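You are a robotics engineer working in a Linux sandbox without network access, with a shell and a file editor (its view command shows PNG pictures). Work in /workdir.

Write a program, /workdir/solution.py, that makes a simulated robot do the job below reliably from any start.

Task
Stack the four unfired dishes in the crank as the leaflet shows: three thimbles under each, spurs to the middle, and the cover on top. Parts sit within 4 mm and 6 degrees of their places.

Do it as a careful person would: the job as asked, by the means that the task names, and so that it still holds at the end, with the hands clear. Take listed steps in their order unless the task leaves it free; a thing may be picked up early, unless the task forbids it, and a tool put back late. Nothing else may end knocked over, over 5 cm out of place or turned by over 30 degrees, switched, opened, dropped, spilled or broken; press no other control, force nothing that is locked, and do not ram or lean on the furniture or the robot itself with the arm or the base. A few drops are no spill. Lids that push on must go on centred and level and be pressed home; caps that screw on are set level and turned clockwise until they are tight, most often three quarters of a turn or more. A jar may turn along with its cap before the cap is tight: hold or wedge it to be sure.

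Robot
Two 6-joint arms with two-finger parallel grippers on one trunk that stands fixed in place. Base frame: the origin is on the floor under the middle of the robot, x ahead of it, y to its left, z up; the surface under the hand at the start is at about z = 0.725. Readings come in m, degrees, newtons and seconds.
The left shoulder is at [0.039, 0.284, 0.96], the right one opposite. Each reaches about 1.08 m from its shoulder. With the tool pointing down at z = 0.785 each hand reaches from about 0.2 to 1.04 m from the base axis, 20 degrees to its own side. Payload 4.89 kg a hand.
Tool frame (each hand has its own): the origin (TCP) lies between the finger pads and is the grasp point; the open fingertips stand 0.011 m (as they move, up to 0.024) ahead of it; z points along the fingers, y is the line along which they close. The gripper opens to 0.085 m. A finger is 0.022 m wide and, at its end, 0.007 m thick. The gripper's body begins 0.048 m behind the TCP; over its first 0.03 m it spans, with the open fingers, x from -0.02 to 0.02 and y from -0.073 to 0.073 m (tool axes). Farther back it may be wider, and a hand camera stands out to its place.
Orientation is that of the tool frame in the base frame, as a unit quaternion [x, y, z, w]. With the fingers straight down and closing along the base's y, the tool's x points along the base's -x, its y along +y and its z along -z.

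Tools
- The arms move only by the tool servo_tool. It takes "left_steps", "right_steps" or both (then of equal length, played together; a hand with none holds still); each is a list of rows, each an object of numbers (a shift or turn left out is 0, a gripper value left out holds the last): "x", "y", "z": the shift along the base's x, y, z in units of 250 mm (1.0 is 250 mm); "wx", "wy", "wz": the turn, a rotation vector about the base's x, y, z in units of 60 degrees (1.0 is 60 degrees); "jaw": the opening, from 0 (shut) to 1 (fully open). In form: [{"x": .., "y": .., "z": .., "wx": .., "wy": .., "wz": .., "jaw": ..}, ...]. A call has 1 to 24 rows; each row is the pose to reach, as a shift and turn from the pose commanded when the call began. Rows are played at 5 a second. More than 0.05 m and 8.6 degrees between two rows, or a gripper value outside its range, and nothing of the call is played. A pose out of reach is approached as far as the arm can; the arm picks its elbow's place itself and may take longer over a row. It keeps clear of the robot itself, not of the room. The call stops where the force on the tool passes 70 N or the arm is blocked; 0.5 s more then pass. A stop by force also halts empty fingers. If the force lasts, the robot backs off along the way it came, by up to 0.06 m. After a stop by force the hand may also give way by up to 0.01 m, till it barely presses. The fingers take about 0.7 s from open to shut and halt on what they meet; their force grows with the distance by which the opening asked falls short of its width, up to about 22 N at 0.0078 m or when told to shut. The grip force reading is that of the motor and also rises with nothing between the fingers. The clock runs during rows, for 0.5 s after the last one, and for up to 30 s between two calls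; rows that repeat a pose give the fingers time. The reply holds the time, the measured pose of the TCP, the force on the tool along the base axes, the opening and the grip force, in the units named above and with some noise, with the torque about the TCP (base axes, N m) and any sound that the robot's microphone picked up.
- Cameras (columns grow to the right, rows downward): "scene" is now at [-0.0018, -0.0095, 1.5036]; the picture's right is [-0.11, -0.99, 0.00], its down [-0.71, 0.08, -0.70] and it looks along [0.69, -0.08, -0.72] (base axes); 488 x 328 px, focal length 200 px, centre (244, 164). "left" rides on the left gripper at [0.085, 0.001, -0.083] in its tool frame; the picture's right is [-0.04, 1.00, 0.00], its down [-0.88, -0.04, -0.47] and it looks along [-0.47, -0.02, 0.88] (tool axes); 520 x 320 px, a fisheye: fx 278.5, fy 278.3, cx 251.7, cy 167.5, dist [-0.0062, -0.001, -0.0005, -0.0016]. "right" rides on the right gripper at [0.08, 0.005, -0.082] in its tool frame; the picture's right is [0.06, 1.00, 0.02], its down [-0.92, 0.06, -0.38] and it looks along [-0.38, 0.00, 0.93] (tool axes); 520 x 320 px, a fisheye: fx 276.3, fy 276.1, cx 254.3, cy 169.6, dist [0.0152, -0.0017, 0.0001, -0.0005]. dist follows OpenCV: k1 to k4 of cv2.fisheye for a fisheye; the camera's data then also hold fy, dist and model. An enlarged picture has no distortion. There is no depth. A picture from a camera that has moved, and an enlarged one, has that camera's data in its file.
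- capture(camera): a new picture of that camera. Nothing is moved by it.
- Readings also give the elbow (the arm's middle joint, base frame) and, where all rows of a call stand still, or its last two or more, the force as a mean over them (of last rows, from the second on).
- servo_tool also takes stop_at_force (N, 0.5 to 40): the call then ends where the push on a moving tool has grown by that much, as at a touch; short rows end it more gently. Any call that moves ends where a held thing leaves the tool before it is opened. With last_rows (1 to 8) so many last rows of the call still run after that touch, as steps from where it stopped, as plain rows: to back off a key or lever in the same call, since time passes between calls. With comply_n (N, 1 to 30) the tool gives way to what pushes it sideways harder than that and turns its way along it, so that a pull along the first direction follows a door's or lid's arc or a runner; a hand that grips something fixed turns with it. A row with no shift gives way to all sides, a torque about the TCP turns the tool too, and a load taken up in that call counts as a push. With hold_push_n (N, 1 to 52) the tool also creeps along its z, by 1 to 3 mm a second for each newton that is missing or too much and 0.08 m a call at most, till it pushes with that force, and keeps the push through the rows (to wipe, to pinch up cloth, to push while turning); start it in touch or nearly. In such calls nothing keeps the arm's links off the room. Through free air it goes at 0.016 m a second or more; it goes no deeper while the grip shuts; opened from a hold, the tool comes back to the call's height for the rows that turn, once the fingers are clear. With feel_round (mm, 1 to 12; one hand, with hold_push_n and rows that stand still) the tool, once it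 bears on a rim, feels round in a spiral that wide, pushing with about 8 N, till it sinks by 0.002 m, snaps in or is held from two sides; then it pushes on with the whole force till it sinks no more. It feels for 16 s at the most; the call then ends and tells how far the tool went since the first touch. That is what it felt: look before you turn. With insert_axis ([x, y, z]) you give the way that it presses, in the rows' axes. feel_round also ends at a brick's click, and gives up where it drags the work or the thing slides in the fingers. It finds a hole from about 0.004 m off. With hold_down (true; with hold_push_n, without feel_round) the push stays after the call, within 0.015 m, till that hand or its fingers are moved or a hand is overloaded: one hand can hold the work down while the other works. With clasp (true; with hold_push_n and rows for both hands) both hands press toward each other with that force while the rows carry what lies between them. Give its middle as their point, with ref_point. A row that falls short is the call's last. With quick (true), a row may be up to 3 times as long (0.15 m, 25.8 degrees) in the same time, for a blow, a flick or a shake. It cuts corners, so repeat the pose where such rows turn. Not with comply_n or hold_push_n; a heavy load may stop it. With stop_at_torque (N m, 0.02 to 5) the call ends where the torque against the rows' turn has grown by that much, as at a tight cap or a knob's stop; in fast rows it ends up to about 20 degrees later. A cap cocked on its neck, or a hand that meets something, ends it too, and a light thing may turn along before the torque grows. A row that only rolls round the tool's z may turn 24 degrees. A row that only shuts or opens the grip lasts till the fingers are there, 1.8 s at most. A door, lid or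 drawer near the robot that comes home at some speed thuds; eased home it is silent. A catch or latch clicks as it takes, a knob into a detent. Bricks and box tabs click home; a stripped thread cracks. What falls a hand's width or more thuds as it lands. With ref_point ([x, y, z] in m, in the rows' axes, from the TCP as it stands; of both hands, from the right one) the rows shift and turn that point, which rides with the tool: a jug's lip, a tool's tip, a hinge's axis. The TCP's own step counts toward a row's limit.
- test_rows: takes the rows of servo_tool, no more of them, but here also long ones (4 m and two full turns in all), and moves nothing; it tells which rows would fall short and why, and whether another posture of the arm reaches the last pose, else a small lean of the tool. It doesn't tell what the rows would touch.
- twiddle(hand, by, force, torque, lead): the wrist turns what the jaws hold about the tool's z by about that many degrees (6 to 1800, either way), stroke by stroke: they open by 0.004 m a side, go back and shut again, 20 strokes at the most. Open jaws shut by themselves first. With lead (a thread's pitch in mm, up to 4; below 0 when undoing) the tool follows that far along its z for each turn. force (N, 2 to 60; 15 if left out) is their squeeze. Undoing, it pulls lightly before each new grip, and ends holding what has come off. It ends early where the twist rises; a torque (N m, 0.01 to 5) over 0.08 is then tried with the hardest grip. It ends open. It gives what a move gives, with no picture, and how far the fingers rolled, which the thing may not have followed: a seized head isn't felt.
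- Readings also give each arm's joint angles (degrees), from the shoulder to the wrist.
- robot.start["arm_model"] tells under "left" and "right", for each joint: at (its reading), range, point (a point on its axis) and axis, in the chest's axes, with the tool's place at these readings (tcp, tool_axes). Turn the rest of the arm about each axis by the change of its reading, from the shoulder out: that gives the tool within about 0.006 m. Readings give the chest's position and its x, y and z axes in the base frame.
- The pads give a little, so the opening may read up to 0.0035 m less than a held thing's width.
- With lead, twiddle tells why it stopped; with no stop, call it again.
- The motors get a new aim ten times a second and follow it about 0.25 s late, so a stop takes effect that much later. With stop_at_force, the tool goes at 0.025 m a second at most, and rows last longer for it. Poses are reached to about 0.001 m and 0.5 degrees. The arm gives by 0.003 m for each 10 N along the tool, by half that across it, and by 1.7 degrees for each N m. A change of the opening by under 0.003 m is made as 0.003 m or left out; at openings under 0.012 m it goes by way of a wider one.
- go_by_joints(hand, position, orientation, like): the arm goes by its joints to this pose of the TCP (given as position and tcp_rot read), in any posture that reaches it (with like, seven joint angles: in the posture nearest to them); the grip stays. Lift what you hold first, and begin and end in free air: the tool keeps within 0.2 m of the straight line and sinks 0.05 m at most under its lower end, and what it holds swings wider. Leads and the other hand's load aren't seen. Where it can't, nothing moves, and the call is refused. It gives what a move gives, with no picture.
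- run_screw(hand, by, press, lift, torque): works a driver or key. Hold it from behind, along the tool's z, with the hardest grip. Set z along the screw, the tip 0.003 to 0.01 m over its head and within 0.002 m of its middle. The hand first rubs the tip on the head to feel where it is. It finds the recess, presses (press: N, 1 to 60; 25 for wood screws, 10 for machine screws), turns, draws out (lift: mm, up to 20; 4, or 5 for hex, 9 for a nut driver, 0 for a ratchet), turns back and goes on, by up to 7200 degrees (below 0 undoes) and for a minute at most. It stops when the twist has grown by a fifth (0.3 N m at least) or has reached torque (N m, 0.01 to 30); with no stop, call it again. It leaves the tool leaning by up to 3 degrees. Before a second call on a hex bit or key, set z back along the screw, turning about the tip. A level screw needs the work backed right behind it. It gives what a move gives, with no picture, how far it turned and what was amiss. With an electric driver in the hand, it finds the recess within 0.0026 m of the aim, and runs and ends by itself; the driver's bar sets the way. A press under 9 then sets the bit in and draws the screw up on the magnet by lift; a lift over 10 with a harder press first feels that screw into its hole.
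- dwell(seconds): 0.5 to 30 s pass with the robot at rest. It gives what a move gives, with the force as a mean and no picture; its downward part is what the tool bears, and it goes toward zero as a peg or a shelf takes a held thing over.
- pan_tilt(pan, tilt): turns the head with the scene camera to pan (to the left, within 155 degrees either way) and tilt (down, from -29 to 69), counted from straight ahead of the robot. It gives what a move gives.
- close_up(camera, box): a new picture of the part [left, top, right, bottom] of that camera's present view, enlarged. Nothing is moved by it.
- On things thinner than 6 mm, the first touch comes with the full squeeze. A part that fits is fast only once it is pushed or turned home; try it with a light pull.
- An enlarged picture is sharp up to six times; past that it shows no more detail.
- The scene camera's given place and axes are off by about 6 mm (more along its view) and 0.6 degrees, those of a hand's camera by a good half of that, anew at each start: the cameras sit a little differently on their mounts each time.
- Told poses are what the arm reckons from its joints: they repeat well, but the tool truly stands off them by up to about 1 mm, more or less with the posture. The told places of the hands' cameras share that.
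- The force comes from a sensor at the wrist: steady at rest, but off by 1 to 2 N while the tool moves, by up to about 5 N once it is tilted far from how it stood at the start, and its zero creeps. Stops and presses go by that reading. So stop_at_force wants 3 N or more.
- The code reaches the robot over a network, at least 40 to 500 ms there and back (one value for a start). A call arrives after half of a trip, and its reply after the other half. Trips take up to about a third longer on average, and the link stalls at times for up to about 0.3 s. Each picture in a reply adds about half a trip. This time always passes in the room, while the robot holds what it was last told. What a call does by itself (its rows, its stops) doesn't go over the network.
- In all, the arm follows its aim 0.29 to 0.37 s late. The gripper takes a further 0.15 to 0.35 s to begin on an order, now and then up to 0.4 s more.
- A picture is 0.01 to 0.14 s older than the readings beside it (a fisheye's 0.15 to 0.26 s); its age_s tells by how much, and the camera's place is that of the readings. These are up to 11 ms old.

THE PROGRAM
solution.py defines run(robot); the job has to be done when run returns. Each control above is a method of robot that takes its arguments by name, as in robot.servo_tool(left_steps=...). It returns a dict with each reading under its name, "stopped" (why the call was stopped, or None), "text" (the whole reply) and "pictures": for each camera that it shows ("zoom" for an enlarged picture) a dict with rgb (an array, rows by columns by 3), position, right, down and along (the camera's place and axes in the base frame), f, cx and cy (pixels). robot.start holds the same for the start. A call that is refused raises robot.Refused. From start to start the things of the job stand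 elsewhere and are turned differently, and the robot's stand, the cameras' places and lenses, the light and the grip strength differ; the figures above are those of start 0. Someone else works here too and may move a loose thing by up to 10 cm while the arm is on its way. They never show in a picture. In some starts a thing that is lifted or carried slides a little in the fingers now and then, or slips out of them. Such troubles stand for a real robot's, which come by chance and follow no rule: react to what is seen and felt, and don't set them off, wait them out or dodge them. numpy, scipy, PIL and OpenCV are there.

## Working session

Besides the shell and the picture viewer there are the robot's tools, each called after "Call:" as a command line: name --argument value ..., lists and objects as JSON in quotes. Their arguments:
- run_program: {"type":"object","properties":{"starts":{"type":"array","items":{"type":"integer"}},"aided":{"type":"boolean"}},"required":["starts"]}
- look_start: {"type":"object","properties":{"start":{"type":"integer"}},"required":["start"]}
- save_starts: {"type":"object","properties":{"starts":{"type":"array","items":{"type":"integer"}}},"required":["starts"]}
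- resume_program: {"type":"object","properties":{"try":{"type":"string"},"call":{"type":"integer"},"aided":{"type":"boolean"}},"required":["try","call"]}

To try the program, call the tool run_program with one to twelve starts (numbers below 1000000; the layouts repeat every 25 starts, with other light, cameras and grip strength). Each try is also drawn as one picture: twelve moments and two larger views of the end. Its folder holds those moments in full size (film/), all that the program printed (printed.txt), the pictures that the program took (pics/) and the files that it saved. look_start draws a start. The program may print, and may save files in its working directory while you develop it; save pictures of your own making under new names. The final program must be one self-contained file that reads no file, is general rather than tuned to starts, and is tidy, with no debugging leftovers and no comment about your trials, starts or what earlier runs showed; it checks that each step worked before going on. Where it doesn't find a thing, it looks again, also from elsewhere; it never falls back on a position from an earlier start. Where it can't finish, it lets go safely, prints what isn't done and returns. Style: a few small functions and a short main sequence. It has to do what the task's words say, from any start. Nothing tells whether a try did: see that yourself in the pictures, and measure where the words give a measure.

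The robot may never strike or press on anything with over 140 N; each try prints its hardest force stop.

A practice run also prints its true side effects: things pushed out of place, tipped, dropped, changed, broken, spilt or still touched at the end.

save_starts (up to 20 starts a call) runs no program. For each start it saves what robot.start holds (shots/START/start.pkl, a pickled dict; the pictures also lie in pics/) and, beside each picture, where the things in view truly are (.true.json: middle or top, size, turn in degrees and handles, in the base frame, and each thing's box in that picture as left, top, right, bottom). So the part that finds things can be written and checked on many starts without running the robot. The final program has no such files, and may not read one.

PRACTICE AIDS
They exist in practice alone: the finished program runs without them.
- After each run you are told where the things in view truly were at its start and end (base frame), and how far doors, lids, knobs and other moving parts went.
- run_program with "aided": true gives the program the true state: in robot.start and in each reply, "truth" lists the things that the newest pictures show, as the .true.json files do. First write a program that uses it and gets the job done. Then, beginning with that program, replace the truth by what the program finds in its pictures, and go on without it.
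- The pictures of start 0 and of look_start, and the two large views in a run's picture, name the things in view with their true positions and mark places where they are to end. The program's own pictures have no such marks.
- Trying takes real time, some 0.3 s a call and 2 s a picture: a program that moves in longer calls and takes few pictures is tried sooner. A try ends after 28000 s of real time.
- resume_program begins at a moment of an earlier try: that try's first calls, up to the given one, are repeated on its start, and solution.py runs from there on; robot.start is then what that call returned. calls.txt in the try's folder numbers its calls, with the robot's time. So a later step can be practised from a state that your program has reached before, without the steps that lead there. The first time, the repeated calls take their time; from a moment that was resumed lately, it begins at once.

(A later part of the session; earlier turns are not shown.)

View /workdir/v/d.png

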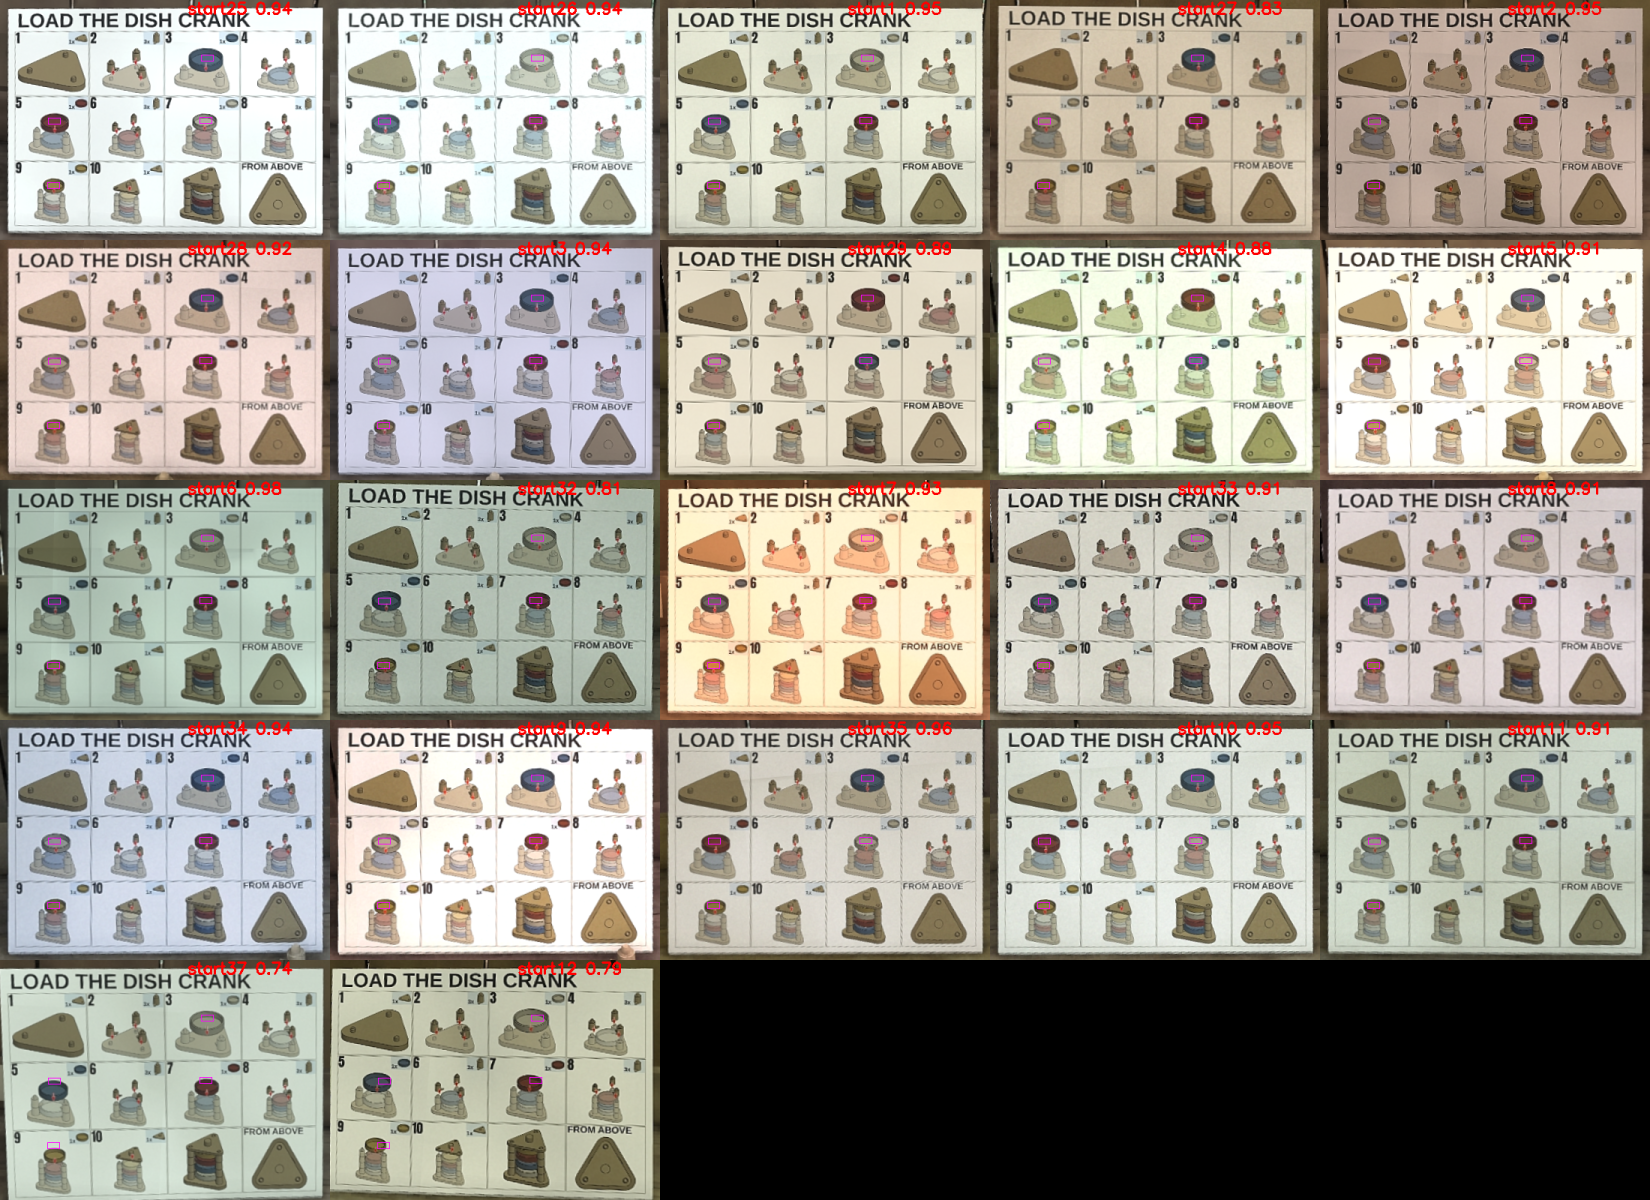

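```bash
cd /workdir && wc -l src/* && cat src/1_parts.py src/2_vision.py
```

```text
  161 src/1_parts.py
  173 src/2_vision.py
  190 src/3_arm.py
  271 src/4_bench.py
  301 src/5_act.py
 1096 total
"""Loads the dish crank: four tiers of three thimbles and a dish, then the cover.

Parts are found by fitting edge models to enlarged pictures. The fingers lean, with the hand's
camera on top, which gives them reach and a view from above. Poses are 4 x 4 matrices in metres,
angles are in degrees, and the parts' shapes are in millimetres at their nominal size.
"""
import itertools
from dataclasses import dataclass

import cv2
import numpy as np
from numpy.linalg import inv, norm
from scipy import ndimage
from scipy.optimize import linear_sum_assignment
from scipy.spatial import ConvexHull
from scipy.spatial.transform import Rotation

MM = 0.001


class Mishap(Exception):
    """A step did not work."""


# ---------------------------------------------------------------- poses

def frame(x=0, y=0, z=0, heading=0, lean=0, roll=0):
    pose = np.eye(4)
    pose[:3, :3] = Rotation.from_euler("ZYX", [heading, -lean, roll], degrees=True).as_matrix()
    pose[:3, 3] = x, y, z
    return pose


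def moved(pose, points):
    return np.asarray(points) @ np.swapaxes(pose[..., :3, :3], -1, -2) + pose[..., None, :3, 3]


def nudged(pose, shift=(0, 0, 0), turn=(0, 0, 0)):
    """The pose shifted along, and turned in place about, the base's axes."""
    out = pose.copy()
    out[:3, :3] = Rotation.from_rotvec(turn, degrees=True).as_matrix() @ pose[:3, :3]
    out[:3, 3] += shift
    return out


def difference(pose, start):
    """The shift and the turn that lead from start to pose."""
    turn = Rotation.from_matrix(pose[:3, :3] @ start[:3, :3].T)
    return pose[:3, 3] - start[:3, 3], turn.as_rotvec(degrees=True)


def unit(vector):
    return vector / norm(vector, axis=-1, keepdims=True)


def apart(a, b):
    return norm(a[:2, 3] - b[:2, 3])


# ---------------------------------------------------------------- the parts

PEG_CIRCLE, BASE_TOP, TIER, PEG, SPUR_TOP = 61.1, 12.9, 30.3, 10, 7
CORNERS = PEG_CIRCLE * np.array([[1, 0], [-0.5, 0.866], [-0.5, -0.866]])


def ring(radius, z, centres=((0, 0),)):
    """A level outline at this distance round one centre or several."""
    angles = np.radians(np.arange(5, 360, 10))
    out, centres = np.c_[np.cos(angles), np.sin(angles)], np.array(centres)
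    return np.c_[centres[np.argmax(out @ centres.T, 1)] + radius * out, np.full(len(out), z)]


def peg(z, centre=(0, 0)):
    return [ring(4, z + PEG, [centre]), ring(5.9, z + 7.7, [centre]), ring(5.9, z, [centre])]


def plate_bulk(radius, top):
    return [(*corner * out, top / 2, radius + 31 * (1 - out), top / 2)
            for corner in CORNERS for out in (0.25, 0.65, 1)]


@dataclass(eq=False)
class Kind:
    name: str
    count: int
    solids: list        # convex pieces from the top down, each a list of rings from the top down
    bulk: list          # upright cylinders (x, y, z, radius, half height) to keep clear of
    sure: float         # the share of its edges by which it is known
    period: int         # the turn after which it looks the same
    grips: list = ()    # (x, y, z, heading, lean) of the middle of the pads
    width: float = 0    # between the pads
    sink: float = PEG   # how far below the tips of the pegs it sits in the crank


PADS = frame(z=15 * MM)     # the middle of the shut pads in the tool frame
LEANS = (15, 25, 35, 45)
BASE = Kind("base", 1, [*(peg(BASE_TOP, c) for c in CORNERS),
                        [ring(26.85, z, 0.991 * CORNERS) for z in (12.4, 0)]],
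            plate_bulk(27, 9) + [(*c, 18, 6, 5) for c in CORNERS], 0.55, 120)
COVER = Kind("cover", 1, [[ring(12.2, 25.3), ring(12.2, 8)], *([ring(6.55, 8, [c])] for c in CORNERS),
                          [ring(15.5, z, CORNERS) for z in (8, 0)]],
             plate_bulk(16, 8) + [(0, 0, 17, 13, 9)], 0.55, 120,
             [(0, 0, 22.5, a, lean) for a in range(0, 360, 15) for lean in LEANS], 24.4)
DISH = Kind("dish", 4, [[ring(42.7, 20)], [ring(47.65, 20), ring(46.7, 2)]],
            [(0, 0, 3, 47, 3)] + [(*spot, 3, 10) for spot in ring(45, 10)], 0.6, 15,
            [(45 * np.cos(np.radians(a)), 45 * np.sin(np.radians(a)), 21, a + side, lean)
             for a in range(0, 360, 15) for side in (-90, 90) for lean in LEANS],
            5, TIER + PEG - SPUR_TOP)
THIMBLE = Kind("thimble", 12, [peg(TIER), [ring(11.43, TIER), ring(12.3, 0)],
                               [[(x, y, SPUR_TOP) for x, y in ((11.2, -5.1), (25.7, -2), (25.7, 2), (11.2, 5.1))]]],
               [(0, 0, 12, 12.5, 12), (0, 0, 18, 12.5, 12), (0, 0, 34, 6, 6), (19, 0, 4, 7, 3)], 0.48, 360,
               [(0, 0, 24 if 45 < a % 180 < 135 else 20.5, a, lean) for a in np.arange(11.25, 360, 22.5)
                for lean in LEANS[1:]], 23.2)
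FALLEN_GRIPS = [(depth - tip, 0, 21, 90 - 90 * way, way * lean) for depth in (6, 0) for way in (1, -1)
                for lean, tip in ((26, 12), (32, 12), (58, 12), (64, 11.5), (70, 11), (90, 9), (115, 11.5))]
LOOSE_KINDS = (COVER, DISH, THIMBLE)
SHEET = [[[(0, 0.21, 0), (0.299, 0.21, 0), (0.299, -0.21, 0), (0, -0.21, 0)]]]


@dataclass(eq=False)
class Part:
    kind: Kind
    pose: np.ndarray
    size: float = 1.0
    score: float = 0.0
    colour: np.ndarray = None

    @property
    def shape(self):
        """The solids in metres. A fallen thimble's spur may point anywhere and is left out."""
        solids = self.kind.solids[:2] if self.fallen else self.kind.solids
        return [[np.array(r) * self.size * MM for r in solid] for solid in solids]

    def point(self, x=0, y=0, z=15):
        return moved(self.pose, np.array([[x, y, z]]) * self.size * MM)[0]

    @property
    def radius(self):
        return max(np.hypot(x, y) + radius for x, y, _, radius, _ in self.kind.bulk) * self.size * MM

    @property
    def fallen(self):
        return self.kind is THIMBLE and self.pose[2, 2] < 0.7

    def hulls(self):
        return [moved(self.pose, np.vstack(solid)) for solid in self.shape]

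    def bulk(self, pose=None):
        return cylinders(self.pose if pose is None else pose, np.array(self.kind.bulk) * self.size * MM)

    def grips(self):
        """Tool poses in the part's own frame."""
        return np.array([frame(*np.multiply(g[:3], self.size * MM), *g[3:], 180) @ inv(PADS)
                         for g in (FALLEN_GRIPS if self.fallen else self.kind.grips)])


def cylinders(pose, rows):
    centres = moved(pose, rows[:, :3])
    return np.concatenate([centres, np.broadcast_to(rows[:, 3:], (*centres.shape[:-1], 2))], -1)


# ---------------------------------------------------------------- vision

class Picture:
    """A pinhole picture with its edges, as complex numbers at twice the gradient's angle."""

    def __init__(self, rgb, position, axes, f, centre):
        self.rgb, self.position, self.axes, self.f = rgb, position, axes, f
        self.matrix = np.array([[f, 0, centre[0]], [0, f, centre[1]], [0, 0, 1]]) @ axes
        soft = cv2.GaussianBlur(np.sqrt(rgb.astype(np.float32) + 10), (0, 0), 0.9) / 32
        self.edge = ((cv2.Scharr(soft, -1, 1, 0) + 1j * cv2.Scharr(soft, -1, 0, 1)) ** 2).sum(2)
        self.grain = max(6 * np.median(abs(self.edge[::3, ::3])), 0.004)

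    @classmethod
    def of(cls, data, shift=0):
        axes = np.array([data["right"], data["down"], data["along"]])
        return cls(data["rgb"], data["position"] + shift, axes, data["f"], (data["cx"] - 0.5, data["cy"] - 0.5))

    def project(self, points):
        p = (points - self.position) @ self.matrix.T
        return p[..., :2] / p[..., 2:]

    def on_level(self, uv, z):
        ray = np.linalg.solve(self.matrix, [*uv, 1])
        return self.position + ray * (z - self.position[2]) / ray[2]

    def colour(self, points):
        """The hue at these points, as log ratios that don't depend on the exposure."""
        u, v = np.rint(self.project(points)).astype(int).clip(0, np.array(self.rgb.shape[1::-1]) - 1).T
        level = np.log(np.median(self.rgb[v, u], 0) + 5)
        return level - level.mean()

    def square(self, middle, half, pixel, axes):
        """A square round middle as the camera would see it if it were turned to these axes."""
        n, (x, y, f) = int(2 * half / pixel), axes @ (middle - self.position) / pixel
        u, v = n / 2 - x, n / 2 - y
        fine = np.array([[3 * f, 0, 3 * u + 1], [0, 3 * f, 3 * v + 1], [0, 0, 1]]) @ axes
        rgb = cv2.warpPerspective(self.rgb, fine @ inv(self.matrix), (3 * n, 3 * n),
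                                  borderMode=cv2.BORDER_REPLICATE)
        return Picture(cv2.resize(rgb, (n, n), interpolation=cv2.INTER_AREA), self.position, axes, f, (u, v))


def outline(pic, shape, pose, hide=()):
    """Points along the shape's visible edges, and the edges' normals in the picture."""
    ahead = [hull for hull in hide if min((hull - pic.position) @ pic.axes[2]) > 0]
    masks = [ConvexHull(pic.project(hull)).equations for hull in ahead]
    margin = 0.6 + 0.4 * MM * pic.f / norm(pose[:3, 3] - pic.position)
    points, normals = [], []
    for rings in shape:
        facing = moved(inv(pose), [pic.position])[0, 2] > rings[0][0][2]
        corners, top = moved(pose, np.vstack(rings if facing else rings[::-1])), np.arange(len(rings[0]))
        hull = ConvexHull(pic.project(corners))
        a, b = np.unique(np.sort(np.r_[hull.simplices, np.c_[top, np.roll(top, 1)]]), axis=0).T
        sides = (hull.points[b] - hull.points[a]) @ [1, 1j]
        ends = np.r_[0, np.cumsum(abs(sides))]
        share, k = np.modf(np.interp(np.arange(1, ends[-1], 2), ends, range(len(ends))))
        k = k.astype(int)
        along = corners[a[k]] + share[:, None] * (corners[b[k]] - corners[a[k]])
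        uv = pic.project(along)
        seen = ((uv > 2) & (uv < np.array(pic.rgb.shape[1::-1]) - 3)).all(1)
        for mask in masks:
            seen &= (uv @ mask[:, :2].T + mask[:, 2]).max(1) > margin
        points.append(along[seen])
        normals.append((1j * sides[k] / abs(sides[k]))[seen])
        masks.append(hull.equations)
    return np.vstack(points), np.concatenate(normals)


def match(pic, shape, guesses, span, hide=(), detail=80, keep=3):
    """The best (pose, score) pairs that lie within span of one of the guesses, on its level.

    For a wide span the view is turned straight down, so that the shape has one size all over it.
    """
    corners = moved(np.array(guesses), np.vstack([r for solid in shape for r in solid]))
    middle = corners.mean((0, 1))
    radius = norm(corners - middle, axis=2).max()
    pixel = max(radius / detail, norm(middle - pic.position) / pic.f)
    half = int(1.7 * radius / pixel)
    view = pic.square(middle, span + (half + 1) * pixel, pixel, np.diag([1, -1, -1]) if span > 0.05 else pic.axes)
    strength = abs(view.edge) + 1e-9
    crisp = np.maximum(strength - cv2.GaussianBlur(strength, (0, 0), 2), 0)
    field = view.edge / strength * crisp / (crisp + view.grain + 0.2 * strength)
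    field = cv2.GaussianBlur(np.dstack([field.real, field.imag]).astype(np.float32), (0, 0), 0.7)
    scores = []
    for guess in guesses:
        points, normals = outline(view, shape, guess, hide)
        u, v = np.rint(view.project(points) - view.project(middle) + half).astype(int).clip(0, 2 * half).T
        template = np.zeros((2 * half + 1, 2 * half + 1, 2), np.float32)
        np.add.at(template, (v, u), np.c_[(normals ** 2).real, (normals ** 2).imag] / np.sqrt(len(u) + 1))
        scores.append(cv2.matchTemplate(field, template, cv2.TM_CCORR))
    scores = np.array(scores)
    peaks = sorted(np.argwhere(scores == ndimage.maximum_filter(scores, (3, 9, 9))), key=lambda p: -scores[tuple(p)])
    return [(nudged(guesses[k], view.on_level((u + half, v + half), middle[2]) - middle), scores[k, v, u])
            for k, v, u in peaks[:keep]]


def nearest_edges(pic, points, normals, reach):
    """How many pixels along its normal each point's edge lies, and how clear that edge is (0 to 1)."""
    steps = np.arange(-int(reach) - 2, int(reach) + 3)
    at = (pic.project(points) @ [1, 1j])[:, None] + normals[:, None] * steps
    edge = ndimage.map_coordinates(pic.edge, [at.imag, at.real], order=1)
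    edge = np.sqrt(np.maximum((edge * normals[:, None].conj() ** 2).real, 0) / pic.grain)
    before, here, after, steps = edge[:, :-2], edge[:, 1:-1], edge[:, 2:], steps[1:-1]
    offset = steps + ((after - before) / np.maximum(4 * here - 2 * before - 2 * after, 1e-6)).clip(-1, 1)
    peak = here * ((here >= before) & (here > after))
    best = np.arange(len(peak)), np.argmax(peak / (peak + 3) / (1 + (steps / reach) ** 2), 1)
    return offset[best], peak[best] ** 2 / (peak[best] ** 2 + 1)


def fit(pic, shape, guess, slack, hide=()):
    """Pulls the shape onto the picture's edges. Returns its pose and the share of its edges found.

    Each row of slack is a way it may move: a likely shift (mm) along and turn about the base's axes.
    """
    pose, total, slack = guess, np.zeros(6), slack * [MM, MM, MM, 1, 1, 1]
    extent = np.ptp(pic.project(moved(pose, np.vstack([solid[0] for solid in shape]))), axis=0).max()
    for share in (0.03, 0.024, 0.018, 0.012, 0.008, 0.008):
        reach = max(share * extent, 2.5)
        points, normals = outline(pic, shape, pose, hide)
        if len(points) < 25:
            return guess, 0
        offset, weight = nearest_edges(pic, points, normals, reach)
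        weight /= 1 + (2 * offset / reach) ** 4
        motions = slack[:, None, :3] + np.cross(np.radians(slack[:, None, 3:]), points - pose[:3, 3])
        flow = pic.project(points + 0.01 * motions) - pic.project(points)
        slope = (100 * flow @ [1, 1j] * normals.conj()).real
        total += np.linalg.solve(slope * weight @ slope.T + 4 * np.eye(6), slope @ (weight * offset) - 4 * total)
        pose = nudged(guess, *np.split(total @ slack, 2))
    return pose, weight.mean()


DOUBTFUL, FOUND, CLEAR = 0.5, 0.56, 0.63     # shares of a shape's edges
RESTING, FREE = np.diag([5, 5, 0.5, 0, 0, 5]), np.diag([3, 3, 3, 3, 3, 3])


def all_turns(kind, pose):
    """The pose, turned about its middle: round the upright or, a dish that isn't level, tilted either way."""
    middle = moved(pose, [(0, 0, 15 * MM)])[0]
    if kind is DISH:
        tilts = range(-18, 19, 6) if pose[2, 2] < 0.999 else [0]
        turns = itertools.product([0], tilts, tilts)
    else:
        turns = [(turn, 0, 0) for turn in range(-kind.period // 2, kind.period // 2, 3)]
    return [frame(*middle, *turn) @ frame(*-middle) @ pose for turn in turns]


def stances(kind, tumbled):
    """How a part may rest on a level: as it should, or after a fall."""
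    if not tumbled:
        return [frame()] if kind is THIMBLE else all_turns(kind, frame())
    if kind is THIMBLE:
        return [frame(0, 0, 12 * MM, turn, -91.5) @ frame(z=-15 * MM) for turn in range(0, 360, 10)]
    return [frame(0, 0, 46 * MM * np.sin(np.radians(tilt)), turn, tilt)
            for tilt in range(6, 90, 6) for turn in np.linspace(0, 360, 6 + tilt // 2, endpoint=False)]


def locate(pic, shape, guesses, span, slack, hide=()):
    """The shape's likeliest pose within span of the guesses, and the share of its edges found."""
    rough = match(pic, shape, guesses, span, hide)
    fits = [fit(pic, shape, pose, slack, hide) for pose, _ in rough]
    return fits[np.argmax([first[1] * second[1] for first, second in zip(rough, fits)])]


def turn_to_spur(pic, shape, pose, hide):
    """A standing thimble's pose, turned to where the edges of its spur alone show best."""
    body = [moved(pose, np.vstack(solid)) for solid in shape[:2]]

    def evidence(turned):
        offset, weight = nearest_edges(pic, *outline(pic, shape[2:], turned, hide + body), 2.5)
        return sum(weight ** 3 / (1 + (offset / 2) ** 4) - 0.3)

    return max(all_turns(THIMBLE, pose), key=evidence)
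```

```bash
cd /workdir && cat src/4_bench.py
```

```text
# ---------------------------------------------------------------- what is where

BENCH = (0.46, -0.72), (1.18, 0.72)     # the corners of what is searched


class Bench:
    def __init__(self, robot):
        self.robot = robot
        self.arms = [Arm(robot, "left"), Arm(robot, "right")]
        self.height, self.size = 0.725, 1.0     # both are measured before anything is touched
        self.scene_error = np.zeros(3)
        self.base = self.leaflet = self.area = None
        self.loose, self.stacked = [], []
        self.misses = []                        # points where a closer look showed nothing
        self.tried = []                         # tool poses already tried for the present seat

    def missing(self):
        kinds = [part.kind for part in self.stacked + self.loose]
        return [kind for kind in LOOSE_KINDS if kinds.count(kind) < kind.count]

    def in_crank(self, parts):
        return [p for p in parts if apart(p.pose, self.base.pose) < 0.075 and p.point()[2] > self.height + 0.02]

    def clearance(self, arm, poses, opening, ignore=None):
        """The least gap (0.03 at most) between the arm, with what it holds, and other things, at each pose."""
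        body = np.concatenate([cylinders(poses, hand_bulk(opening)), arm.posture(poses)[2]], 1)
        gaps = np.where((body[..., 2] - 1.3 * body[..., 4] > self.height).all(1), 0.03, -1)
        if arm.held not in (None, ignore):
            body = np.concatenate([body, arm.held.bulk(poses @ arm.hold)], 1)
        if self.leaflet is not None:
            local = moved(inv(self.leaflet), body[..., :3])
            off_sheet = norm(local - local.clip([0, -0.22, -0.1], [0.3, 0.22, 0.01]), axis=2)
            gaps = np.minimum(gaps, (off_sheet - body[..., 3]).min(1))
        for part in [self.base, *self.stacked, *self.loose]:
            if part not in (None, ignore, arm.held):
                x, y, z, radius, half = part.bulk().T
                near = (body[..., 2] - body[..., 4] < max(z + half) + 0.03) & (
                    norm(body[..., :2] - part.pose[:2, 3], axis=2) - body[..., 3] < 0.12)
                close = body[near][:, None]
                beside = np.hypot(close[..., 0] - x, close[..., 1] - y) - close[..., 3] - radius
                above = close[..., 2] - close[..., 4] - z - half
                np.minimum.at(gaps, near.nonzero()[0], np.maximum(beside, above).min(1))
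        return gaps

    def seat(self, kind, tier, corner=0):
        """Where a part of this kind belongs in the crank."""
        scale, z = self.size * MM, BASE_TOP + tier * TIER
        if kind is THIMBLE:
            return self.base.pose @ frame(*CORNERS[corner] * scale, z * scale, 120 * corner + 180)
        return self.base.pose @ frame(z=(z + SPUR_TOP * (kind is DISH)) * scale)


def travel(bench, arm, goal, jaw=None):
    """Takes the hand to goal, no higher than it needs to pass over everything."""
    lowest = (min if arm.held else max)(arm.pose[2, 3], goal[2, 3])
    unfolded = [pose @ frame(lean=max(lean_of(pose) - max(LEANS), 0)) for pose in (arm.pose, goal)]
    for level in lowest + np.arange(0, 0.32, 0.02):
        ends = arm.drawn_in([frame(z=max(level - pose[2, 3], 0)) @ pose for pose in unfolded])
        way = arm.route(ends, 0.025)
        from_end = np.minimum(np.arange(len(way)), np.arange(len(way))[::-1])
        way = [ends[0], *arm.drawn_in(way, np.minimum(0.01 + 0.005 * from_end, 0.08))]
        if bench.clearance(arm, arm.route(way, 0.01), max(arm.opening, jaw or 0)).min() > 0.012:
            return arm.follow(arm.route([arm.pose, *way, goal], 0.03), jaw=jaw)
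    raise Mishap(f"the {arm.side} hand has no free way")


def park(bench, but=None):
    """Takes the hands out to the sides, clear of the work and of the head's view."""
    for arm in bench.arms:
        spot = np.array([0.33, 0.68 * arm.sign, 0.98])
        if arm is not but and norm(arm.pose[:3, 3] - spot) > 0.02:
            travel(bench, arm, frame(*spot, arm.bearing(spot) + arm.twist(arm.pose), 0, 180))


def look_down(bench, point, distance, arm=None, tool=None):
    """Brings a camera over the point: the arm's, turned like tool, or the nearer one. Returns the arm."""
    arm = arm or min(bench.arms, key=lambda a: norm(point - a.root))
    park(bench, but=arm)
    twist = 180 + 150 * arm.sign if tool is None else arm.twist(tool)
    travel(bench, arm, arm.viewpoint(point, distance, twist), OPEN)
    arm.calibrate()
    return arm


def panorama(bench, corners):
    """One sharp picture of the head's view between these points, put together from enlarged ones."""
    whole = Picture.of(bench.robot.capture(camera="scene")["pictures"]["scene"], bench.scene_error)
    tile, limit, zoom = np.array([90, 60]), np.array(whole.rgb.shape[1::-1]), 1100 / whole.f
    uv = whole.project(np.array(corners))
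    low = uv.min(0).clip(0, limit - tile)
    high = uv.max(0).clip(low + tile, limit)
    centre = ((whole.matrix @ whole.axes[2])[:2] - low) * zoom
    matrix = np.array([[1100, 0, centre[0]], [0, 1100, centre[1]], [0, 0, 1]]) @ whole.axes
    rgb = np.zeros((*((high - low - 1) * zoom).astype(int)[::-1], 3), np.float32)
    counts = np.ceil((high - low - 4) / (tile - 4)).astype(int)
    for corner in itertools.product(*map(np.linspace, low, high - tile, counts)):
        reply = bench.robot.close_up(camera="scene", box=np.r_[corner, corner + tile].round(2).tolist())
        piece = Picture.of(reply["pictures"]["zoom"])
        layer = cv2.warpPerspective(np.dstack([piece.rgb + 1.0, np.ones(piece.edge.shape)]),
                                    matrix @ inv(piece.matrix), rgb.shape[1::-1])
        inside = layer[..., 3] > 0.999
        both = inside & (rgb[..., 0] > 0)
        gain = np.median(rgb[both] / layer[both, :3], 0) if both.any() else 1
        rgb[inside] = layer[inside, :3] * gain
    return Picture(rgb, whole.position, whole.axes, 1100, centre)


def candidates(pic, kind, size, level, region, tumbled=False):
    """What looks roughly like a part of this kind that rests on this level within the region, the best first."""
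    ways = np.array(stances(kind, tumbled))
    shape, rough, parts = Part(kind, ways[0], size).shape, [], []
    span = (0.045 if pic.position[2] < level + 0.5 else 0.09) * (1 if tumbled or kind is THIMBLE else 2)
    for x, y in itertools.product(*(np.arange(low + span, high, 2 * span) for low, high in zip(*region))):
        facing = ways[:, :3, 2] @ unit(pic.position - (x, y, level)) > 0.2
        body, poses = (shape[:2], ways) if kind is THIMBLE else (shape, ways[facing])
        rough += match(pic, body, frame(x, y, level) @ poses, span + 0.003, detail=28, keep=12)
    for pose, _ in sorted(rough, key=lambda found: -found[1])[:200]:
        if sum(apart(pose, other.pose) < 0.02 for other in parts) <= tumbled:
            parts.append(Part(kind, pose, size))
    return parts


def examine(pic, part, slack):
    """Gives a candidate its exact pose, its score, and its colour against what it stands on."""
    part.pose, part.score = locate(pic, part.shape, all_turns(part.kind, part.pose), 0.004, slack)
    inside, around = (pic.colour(moved(part.pose, circle * MM)) for circle in (ring(20, 15), ring(75, 0)))
    part.colour = inside - around
    return part


def is_new(bench, pic, part, known):
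    """Whether a candidate is neither one of the known parts nor a drawing on the leaflet."""
    _, across, ahead = moved(inv(bench.leaflet), [part.point()])[0]
    ray = unit(part.point() - pic.position)
    gaps = [norm(np.cross(other.point() - pic.position, ray)) for other in known if other.kind is part.kind]
    return min(gaps, default=1) > 0.018 and (ahead > 0.012 or abs(across) > 0.24)


def recognise(bench, pic, floors):
    """The missing parts that seem to rest on these (level, region) floors, the clearest first."""
    known, found = bench.stacked + bench.loose, []
    for kind, tumbled, (level, region) in itertools.product(LOOSE_KINDS, (False, True), floors):
        sought = kind.count - sum(part.kind is kind for part in known)
        if sought and not (tumbled and kind is COVER):
            rough = candidates(pic, kind, bench.size, level, region, tumbled)
            for part in [p for p in rough if is_new(bench, pic, p, known)][:2 * sought + 6]:
                examine(pic, part, FREE if tumbled else RESTING)
                part.score -= 0.05 * tumbled + 0.1 * sum(norm(part.point() - miss) < 0.015 for miss in bench.misses)
                found.append(part)
    return sorted((part for part in found if part.score > DOUBTFUL), key=lambda part: -part.score)


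def take_stock(bench, parts):
    """Adds these to the loose parts until all are there, none twice, and doubtful ones after a closer look."""
    for part in parts:
        others = [p for p in bench.loose if p.kind in (part.kind, COVER)]
        twice = any(norm(p.point() - part.point()) < 0.8 * part.radius for p in others)
        if part.kind in bench.missing() and not twice and (part.score > CLEAR or look_at(bench, part)):
            bench.loose.append(part)


def overview(bench):
    park(bench)
    return panorama(bench, [(x, y, bench.height) for x, y in itertools.product(*zip(*BENCH))])


def search(bench, x, y, raised=()):
    """If a part is missing, looks round a spot with a hand's camera: on the bench and at the raised levels."""
    spot, square = np.array([x, y, np.mean([bench.height, *raised])]), np.array([[-0.09], [0.09]])
    pic = bench.missing() and look_down(bench, spot, 0.38).picture(spot, 0.2)
    if pic:
        floors = [(bench.height, spot[:2] + 2 * square)] + [(level, spot[:2] + square) for level in raised]
        take_stock(bench, recognise(bench, pic, floors))


def survey(bench):
    """Finds the loose parts. Those that can't be seen now, as behind the stack, stay where last seen."""
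    pic = overview(bench)
    before, bench.loose = bench.loose, bench.in_crank(bench.loose)
    found = recognise(bench, pic, [(bench.height, BENCH)])
    take_stock(bench, [part for part in found if part.score > CLEAR] + before + found)
    for x, y in itertools.product((0.93, 0.65), (0, -0.3, 0.3)):
        search(bench, x, y)


def read_leaflet(bench):
    """The colours of the dishes in steps 3, 5, 7 and 9 of the leaflet."""
    park(bench)
    guess = frame(*bench.base.pose[:3, 3] + [0.18, 0, 0.002], lean=60)
    pic = panorama(bench, moved(guess, [(x, y, 0) for x in (-0.08, 0.38) for y in (-0.36, 0.36)]))
    guesses = [nudged(guess, turn=(0, 0, turn)) for turn in range(-20, 21, 2)]
    pose, score = locate(pic, SHEET, guesses, 0.16, np.diag([10, 10, 10, 2, 2, 5]))
    if score < FOUND:
        raise Mishap("the leaflet is not to be seen")
    bench.leaflet = nudged(pose, pic.on_level(pic.project(pose[:3, 3]), bench.height) - pose[:3, 3])
    patch = np.array(list(itertools.product(range(-3, 4), range(-7, 8), [0])))
    spots = [(233, -56, 0), (149, 148, 0), (150, -54, 0), (63, 149, 0)]
    return np.array([pic.colour(moved(pose, (patch + spot) * MM)) for spot in spots])


def sight(bench, arm, part, span, slack, guesses=None, around=None, any_turn=False):
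    """The part's pose as the hand's camera sees it, or None if it isn't within span of where it was."""
    pic = arm.picture(*(around or (part.point(), part.radius + span + 0.005)))
    if pic is None:
        return None
    above = [p for p in bench.stacked if p.pose[2, 3] > part.pose[2, 3] + 4 * MM]
    hide = arm.hulls() + [hull for p in [arm.held, *above] if p not in (None, part) for hull in p.hulls()]
    guesses = guesses or [part.pose]
    if any_turn:
        guesses = [pose for guess in guesses for pose in all_turns(part.kind, guess)]
    pose, score = locate(pic, part.shape, guesses, span, slack, hide)
    if any_turn and part.kind is THIMBLE and not part.fallen:
        pose, score = fit(pic, part.shape, turn_to_spur(pic, part.shape, pose, hide), slack, hide)
    return pose if score > part.kind.sure else None


def look_at(bench, part, arm=None, tool=None):
    """Measures from close by how the part lies. Returns whether it is there."""
    arm = look_down(bench, part.point(), 0.16 + 0.8 * part.radius, arm, tool)
    rises = [z * MM for z in range(-18, 19, 6) if part.pose[2, 3] + z * MM > bench.height - 4 * MM or z == 0]
    pose = sight(bench, arm, part, 0.018, FREE, [frame(z=z) @ part.pose for z in rises], any_turn=True)
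    if pose is None:
        bench.misses.append(part.point())
    else:
        part.pose, part.score = pose, 1
    return pose is not None


def find_base(bench):
    """Finds the base and looks at it from two heights, which gives the parts' size and the bench's height."""
    pic = overview(bench)
    rough = [p for size in np.arange(0.94, 1.07, 0.02) for p in candidates(pic, BASE, size, bench.height, BENCH)[:6]]
    base = max((examine(pic, part, RESTING) for part in rough), key=lambda part: part.score)
    line = unit(base.pose[:3, 3] - pic.position)
    eyes, rays = [], []
    for distance in (0.36, 0.21):
        arm = look_down(bench, base.point(), distance)
        guesses = [nudged(base.pose, (0, 0, k * distance / 60), (0, 0, turn)) for k in range(-4, 5) for turn in (-2, 0, 2)]
        base.pose = sight(bench, arm, base, 0.03, np.diag([10, 10, 10, 0, 0, 5]), guesses)
        if base.pose is None:
            raise Mishap("the base is not to be seen")
        eyes.append(moved(arm.pose, [arm.eye])[0])
        rays.append(base.pose[:3, 3] - eyes[-1])
    factor = (eyes[0] - eyes[1]) @ (rays[1] - rays[0]) / norm(rays[1] - rays[0]) ** 2
    base.pose[:3, 3], base.size = eyes[1] + factor * rays[1], base.size * factor
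    bench.base, bench.size, bench.height = base, base.size, base.pose[2, 3]
    bench.scene_error += np.cross(line, np.cross(base.pose[:3, 3] - pic.position, line))


def look_over(bench):
    """Finds everything, from other sides if need be. Returns the dishes' colours from the bottom up."""
    for arm in bench.arms:
        arm.calibrate()
    pan, tilt = bench.robot.start["head pan, tilt"]
    for aside in (15, -15, 0):
        try:
            find_base(bench)
            drawn = read_leaflet(bench)
            survey(bench)
            if DISH in bench.missing():
                raise Mishap("a dish is not to be seen")
            bench.area = ConvexHull([part.point()[:2] for part in [bench.base, *bench.loose]]).equations
            real = np.array([part.colour for part in bench.loose if part.kind is DISH])
            unlike = norm((drawn - drawn.mean(0))[:, None] - (real - real.mean(0)), axis=2)
            return real[linear_sum_assignment(unlike ** 2)[1]]
        except Mishap as trouble:
            print(f"{trouble}; looking again")
            bench.robot.pan_tilt(pan=pan + aside, tilt=tilt)
    raise Mishap("the parts and the leaflet are not all to be found")
```

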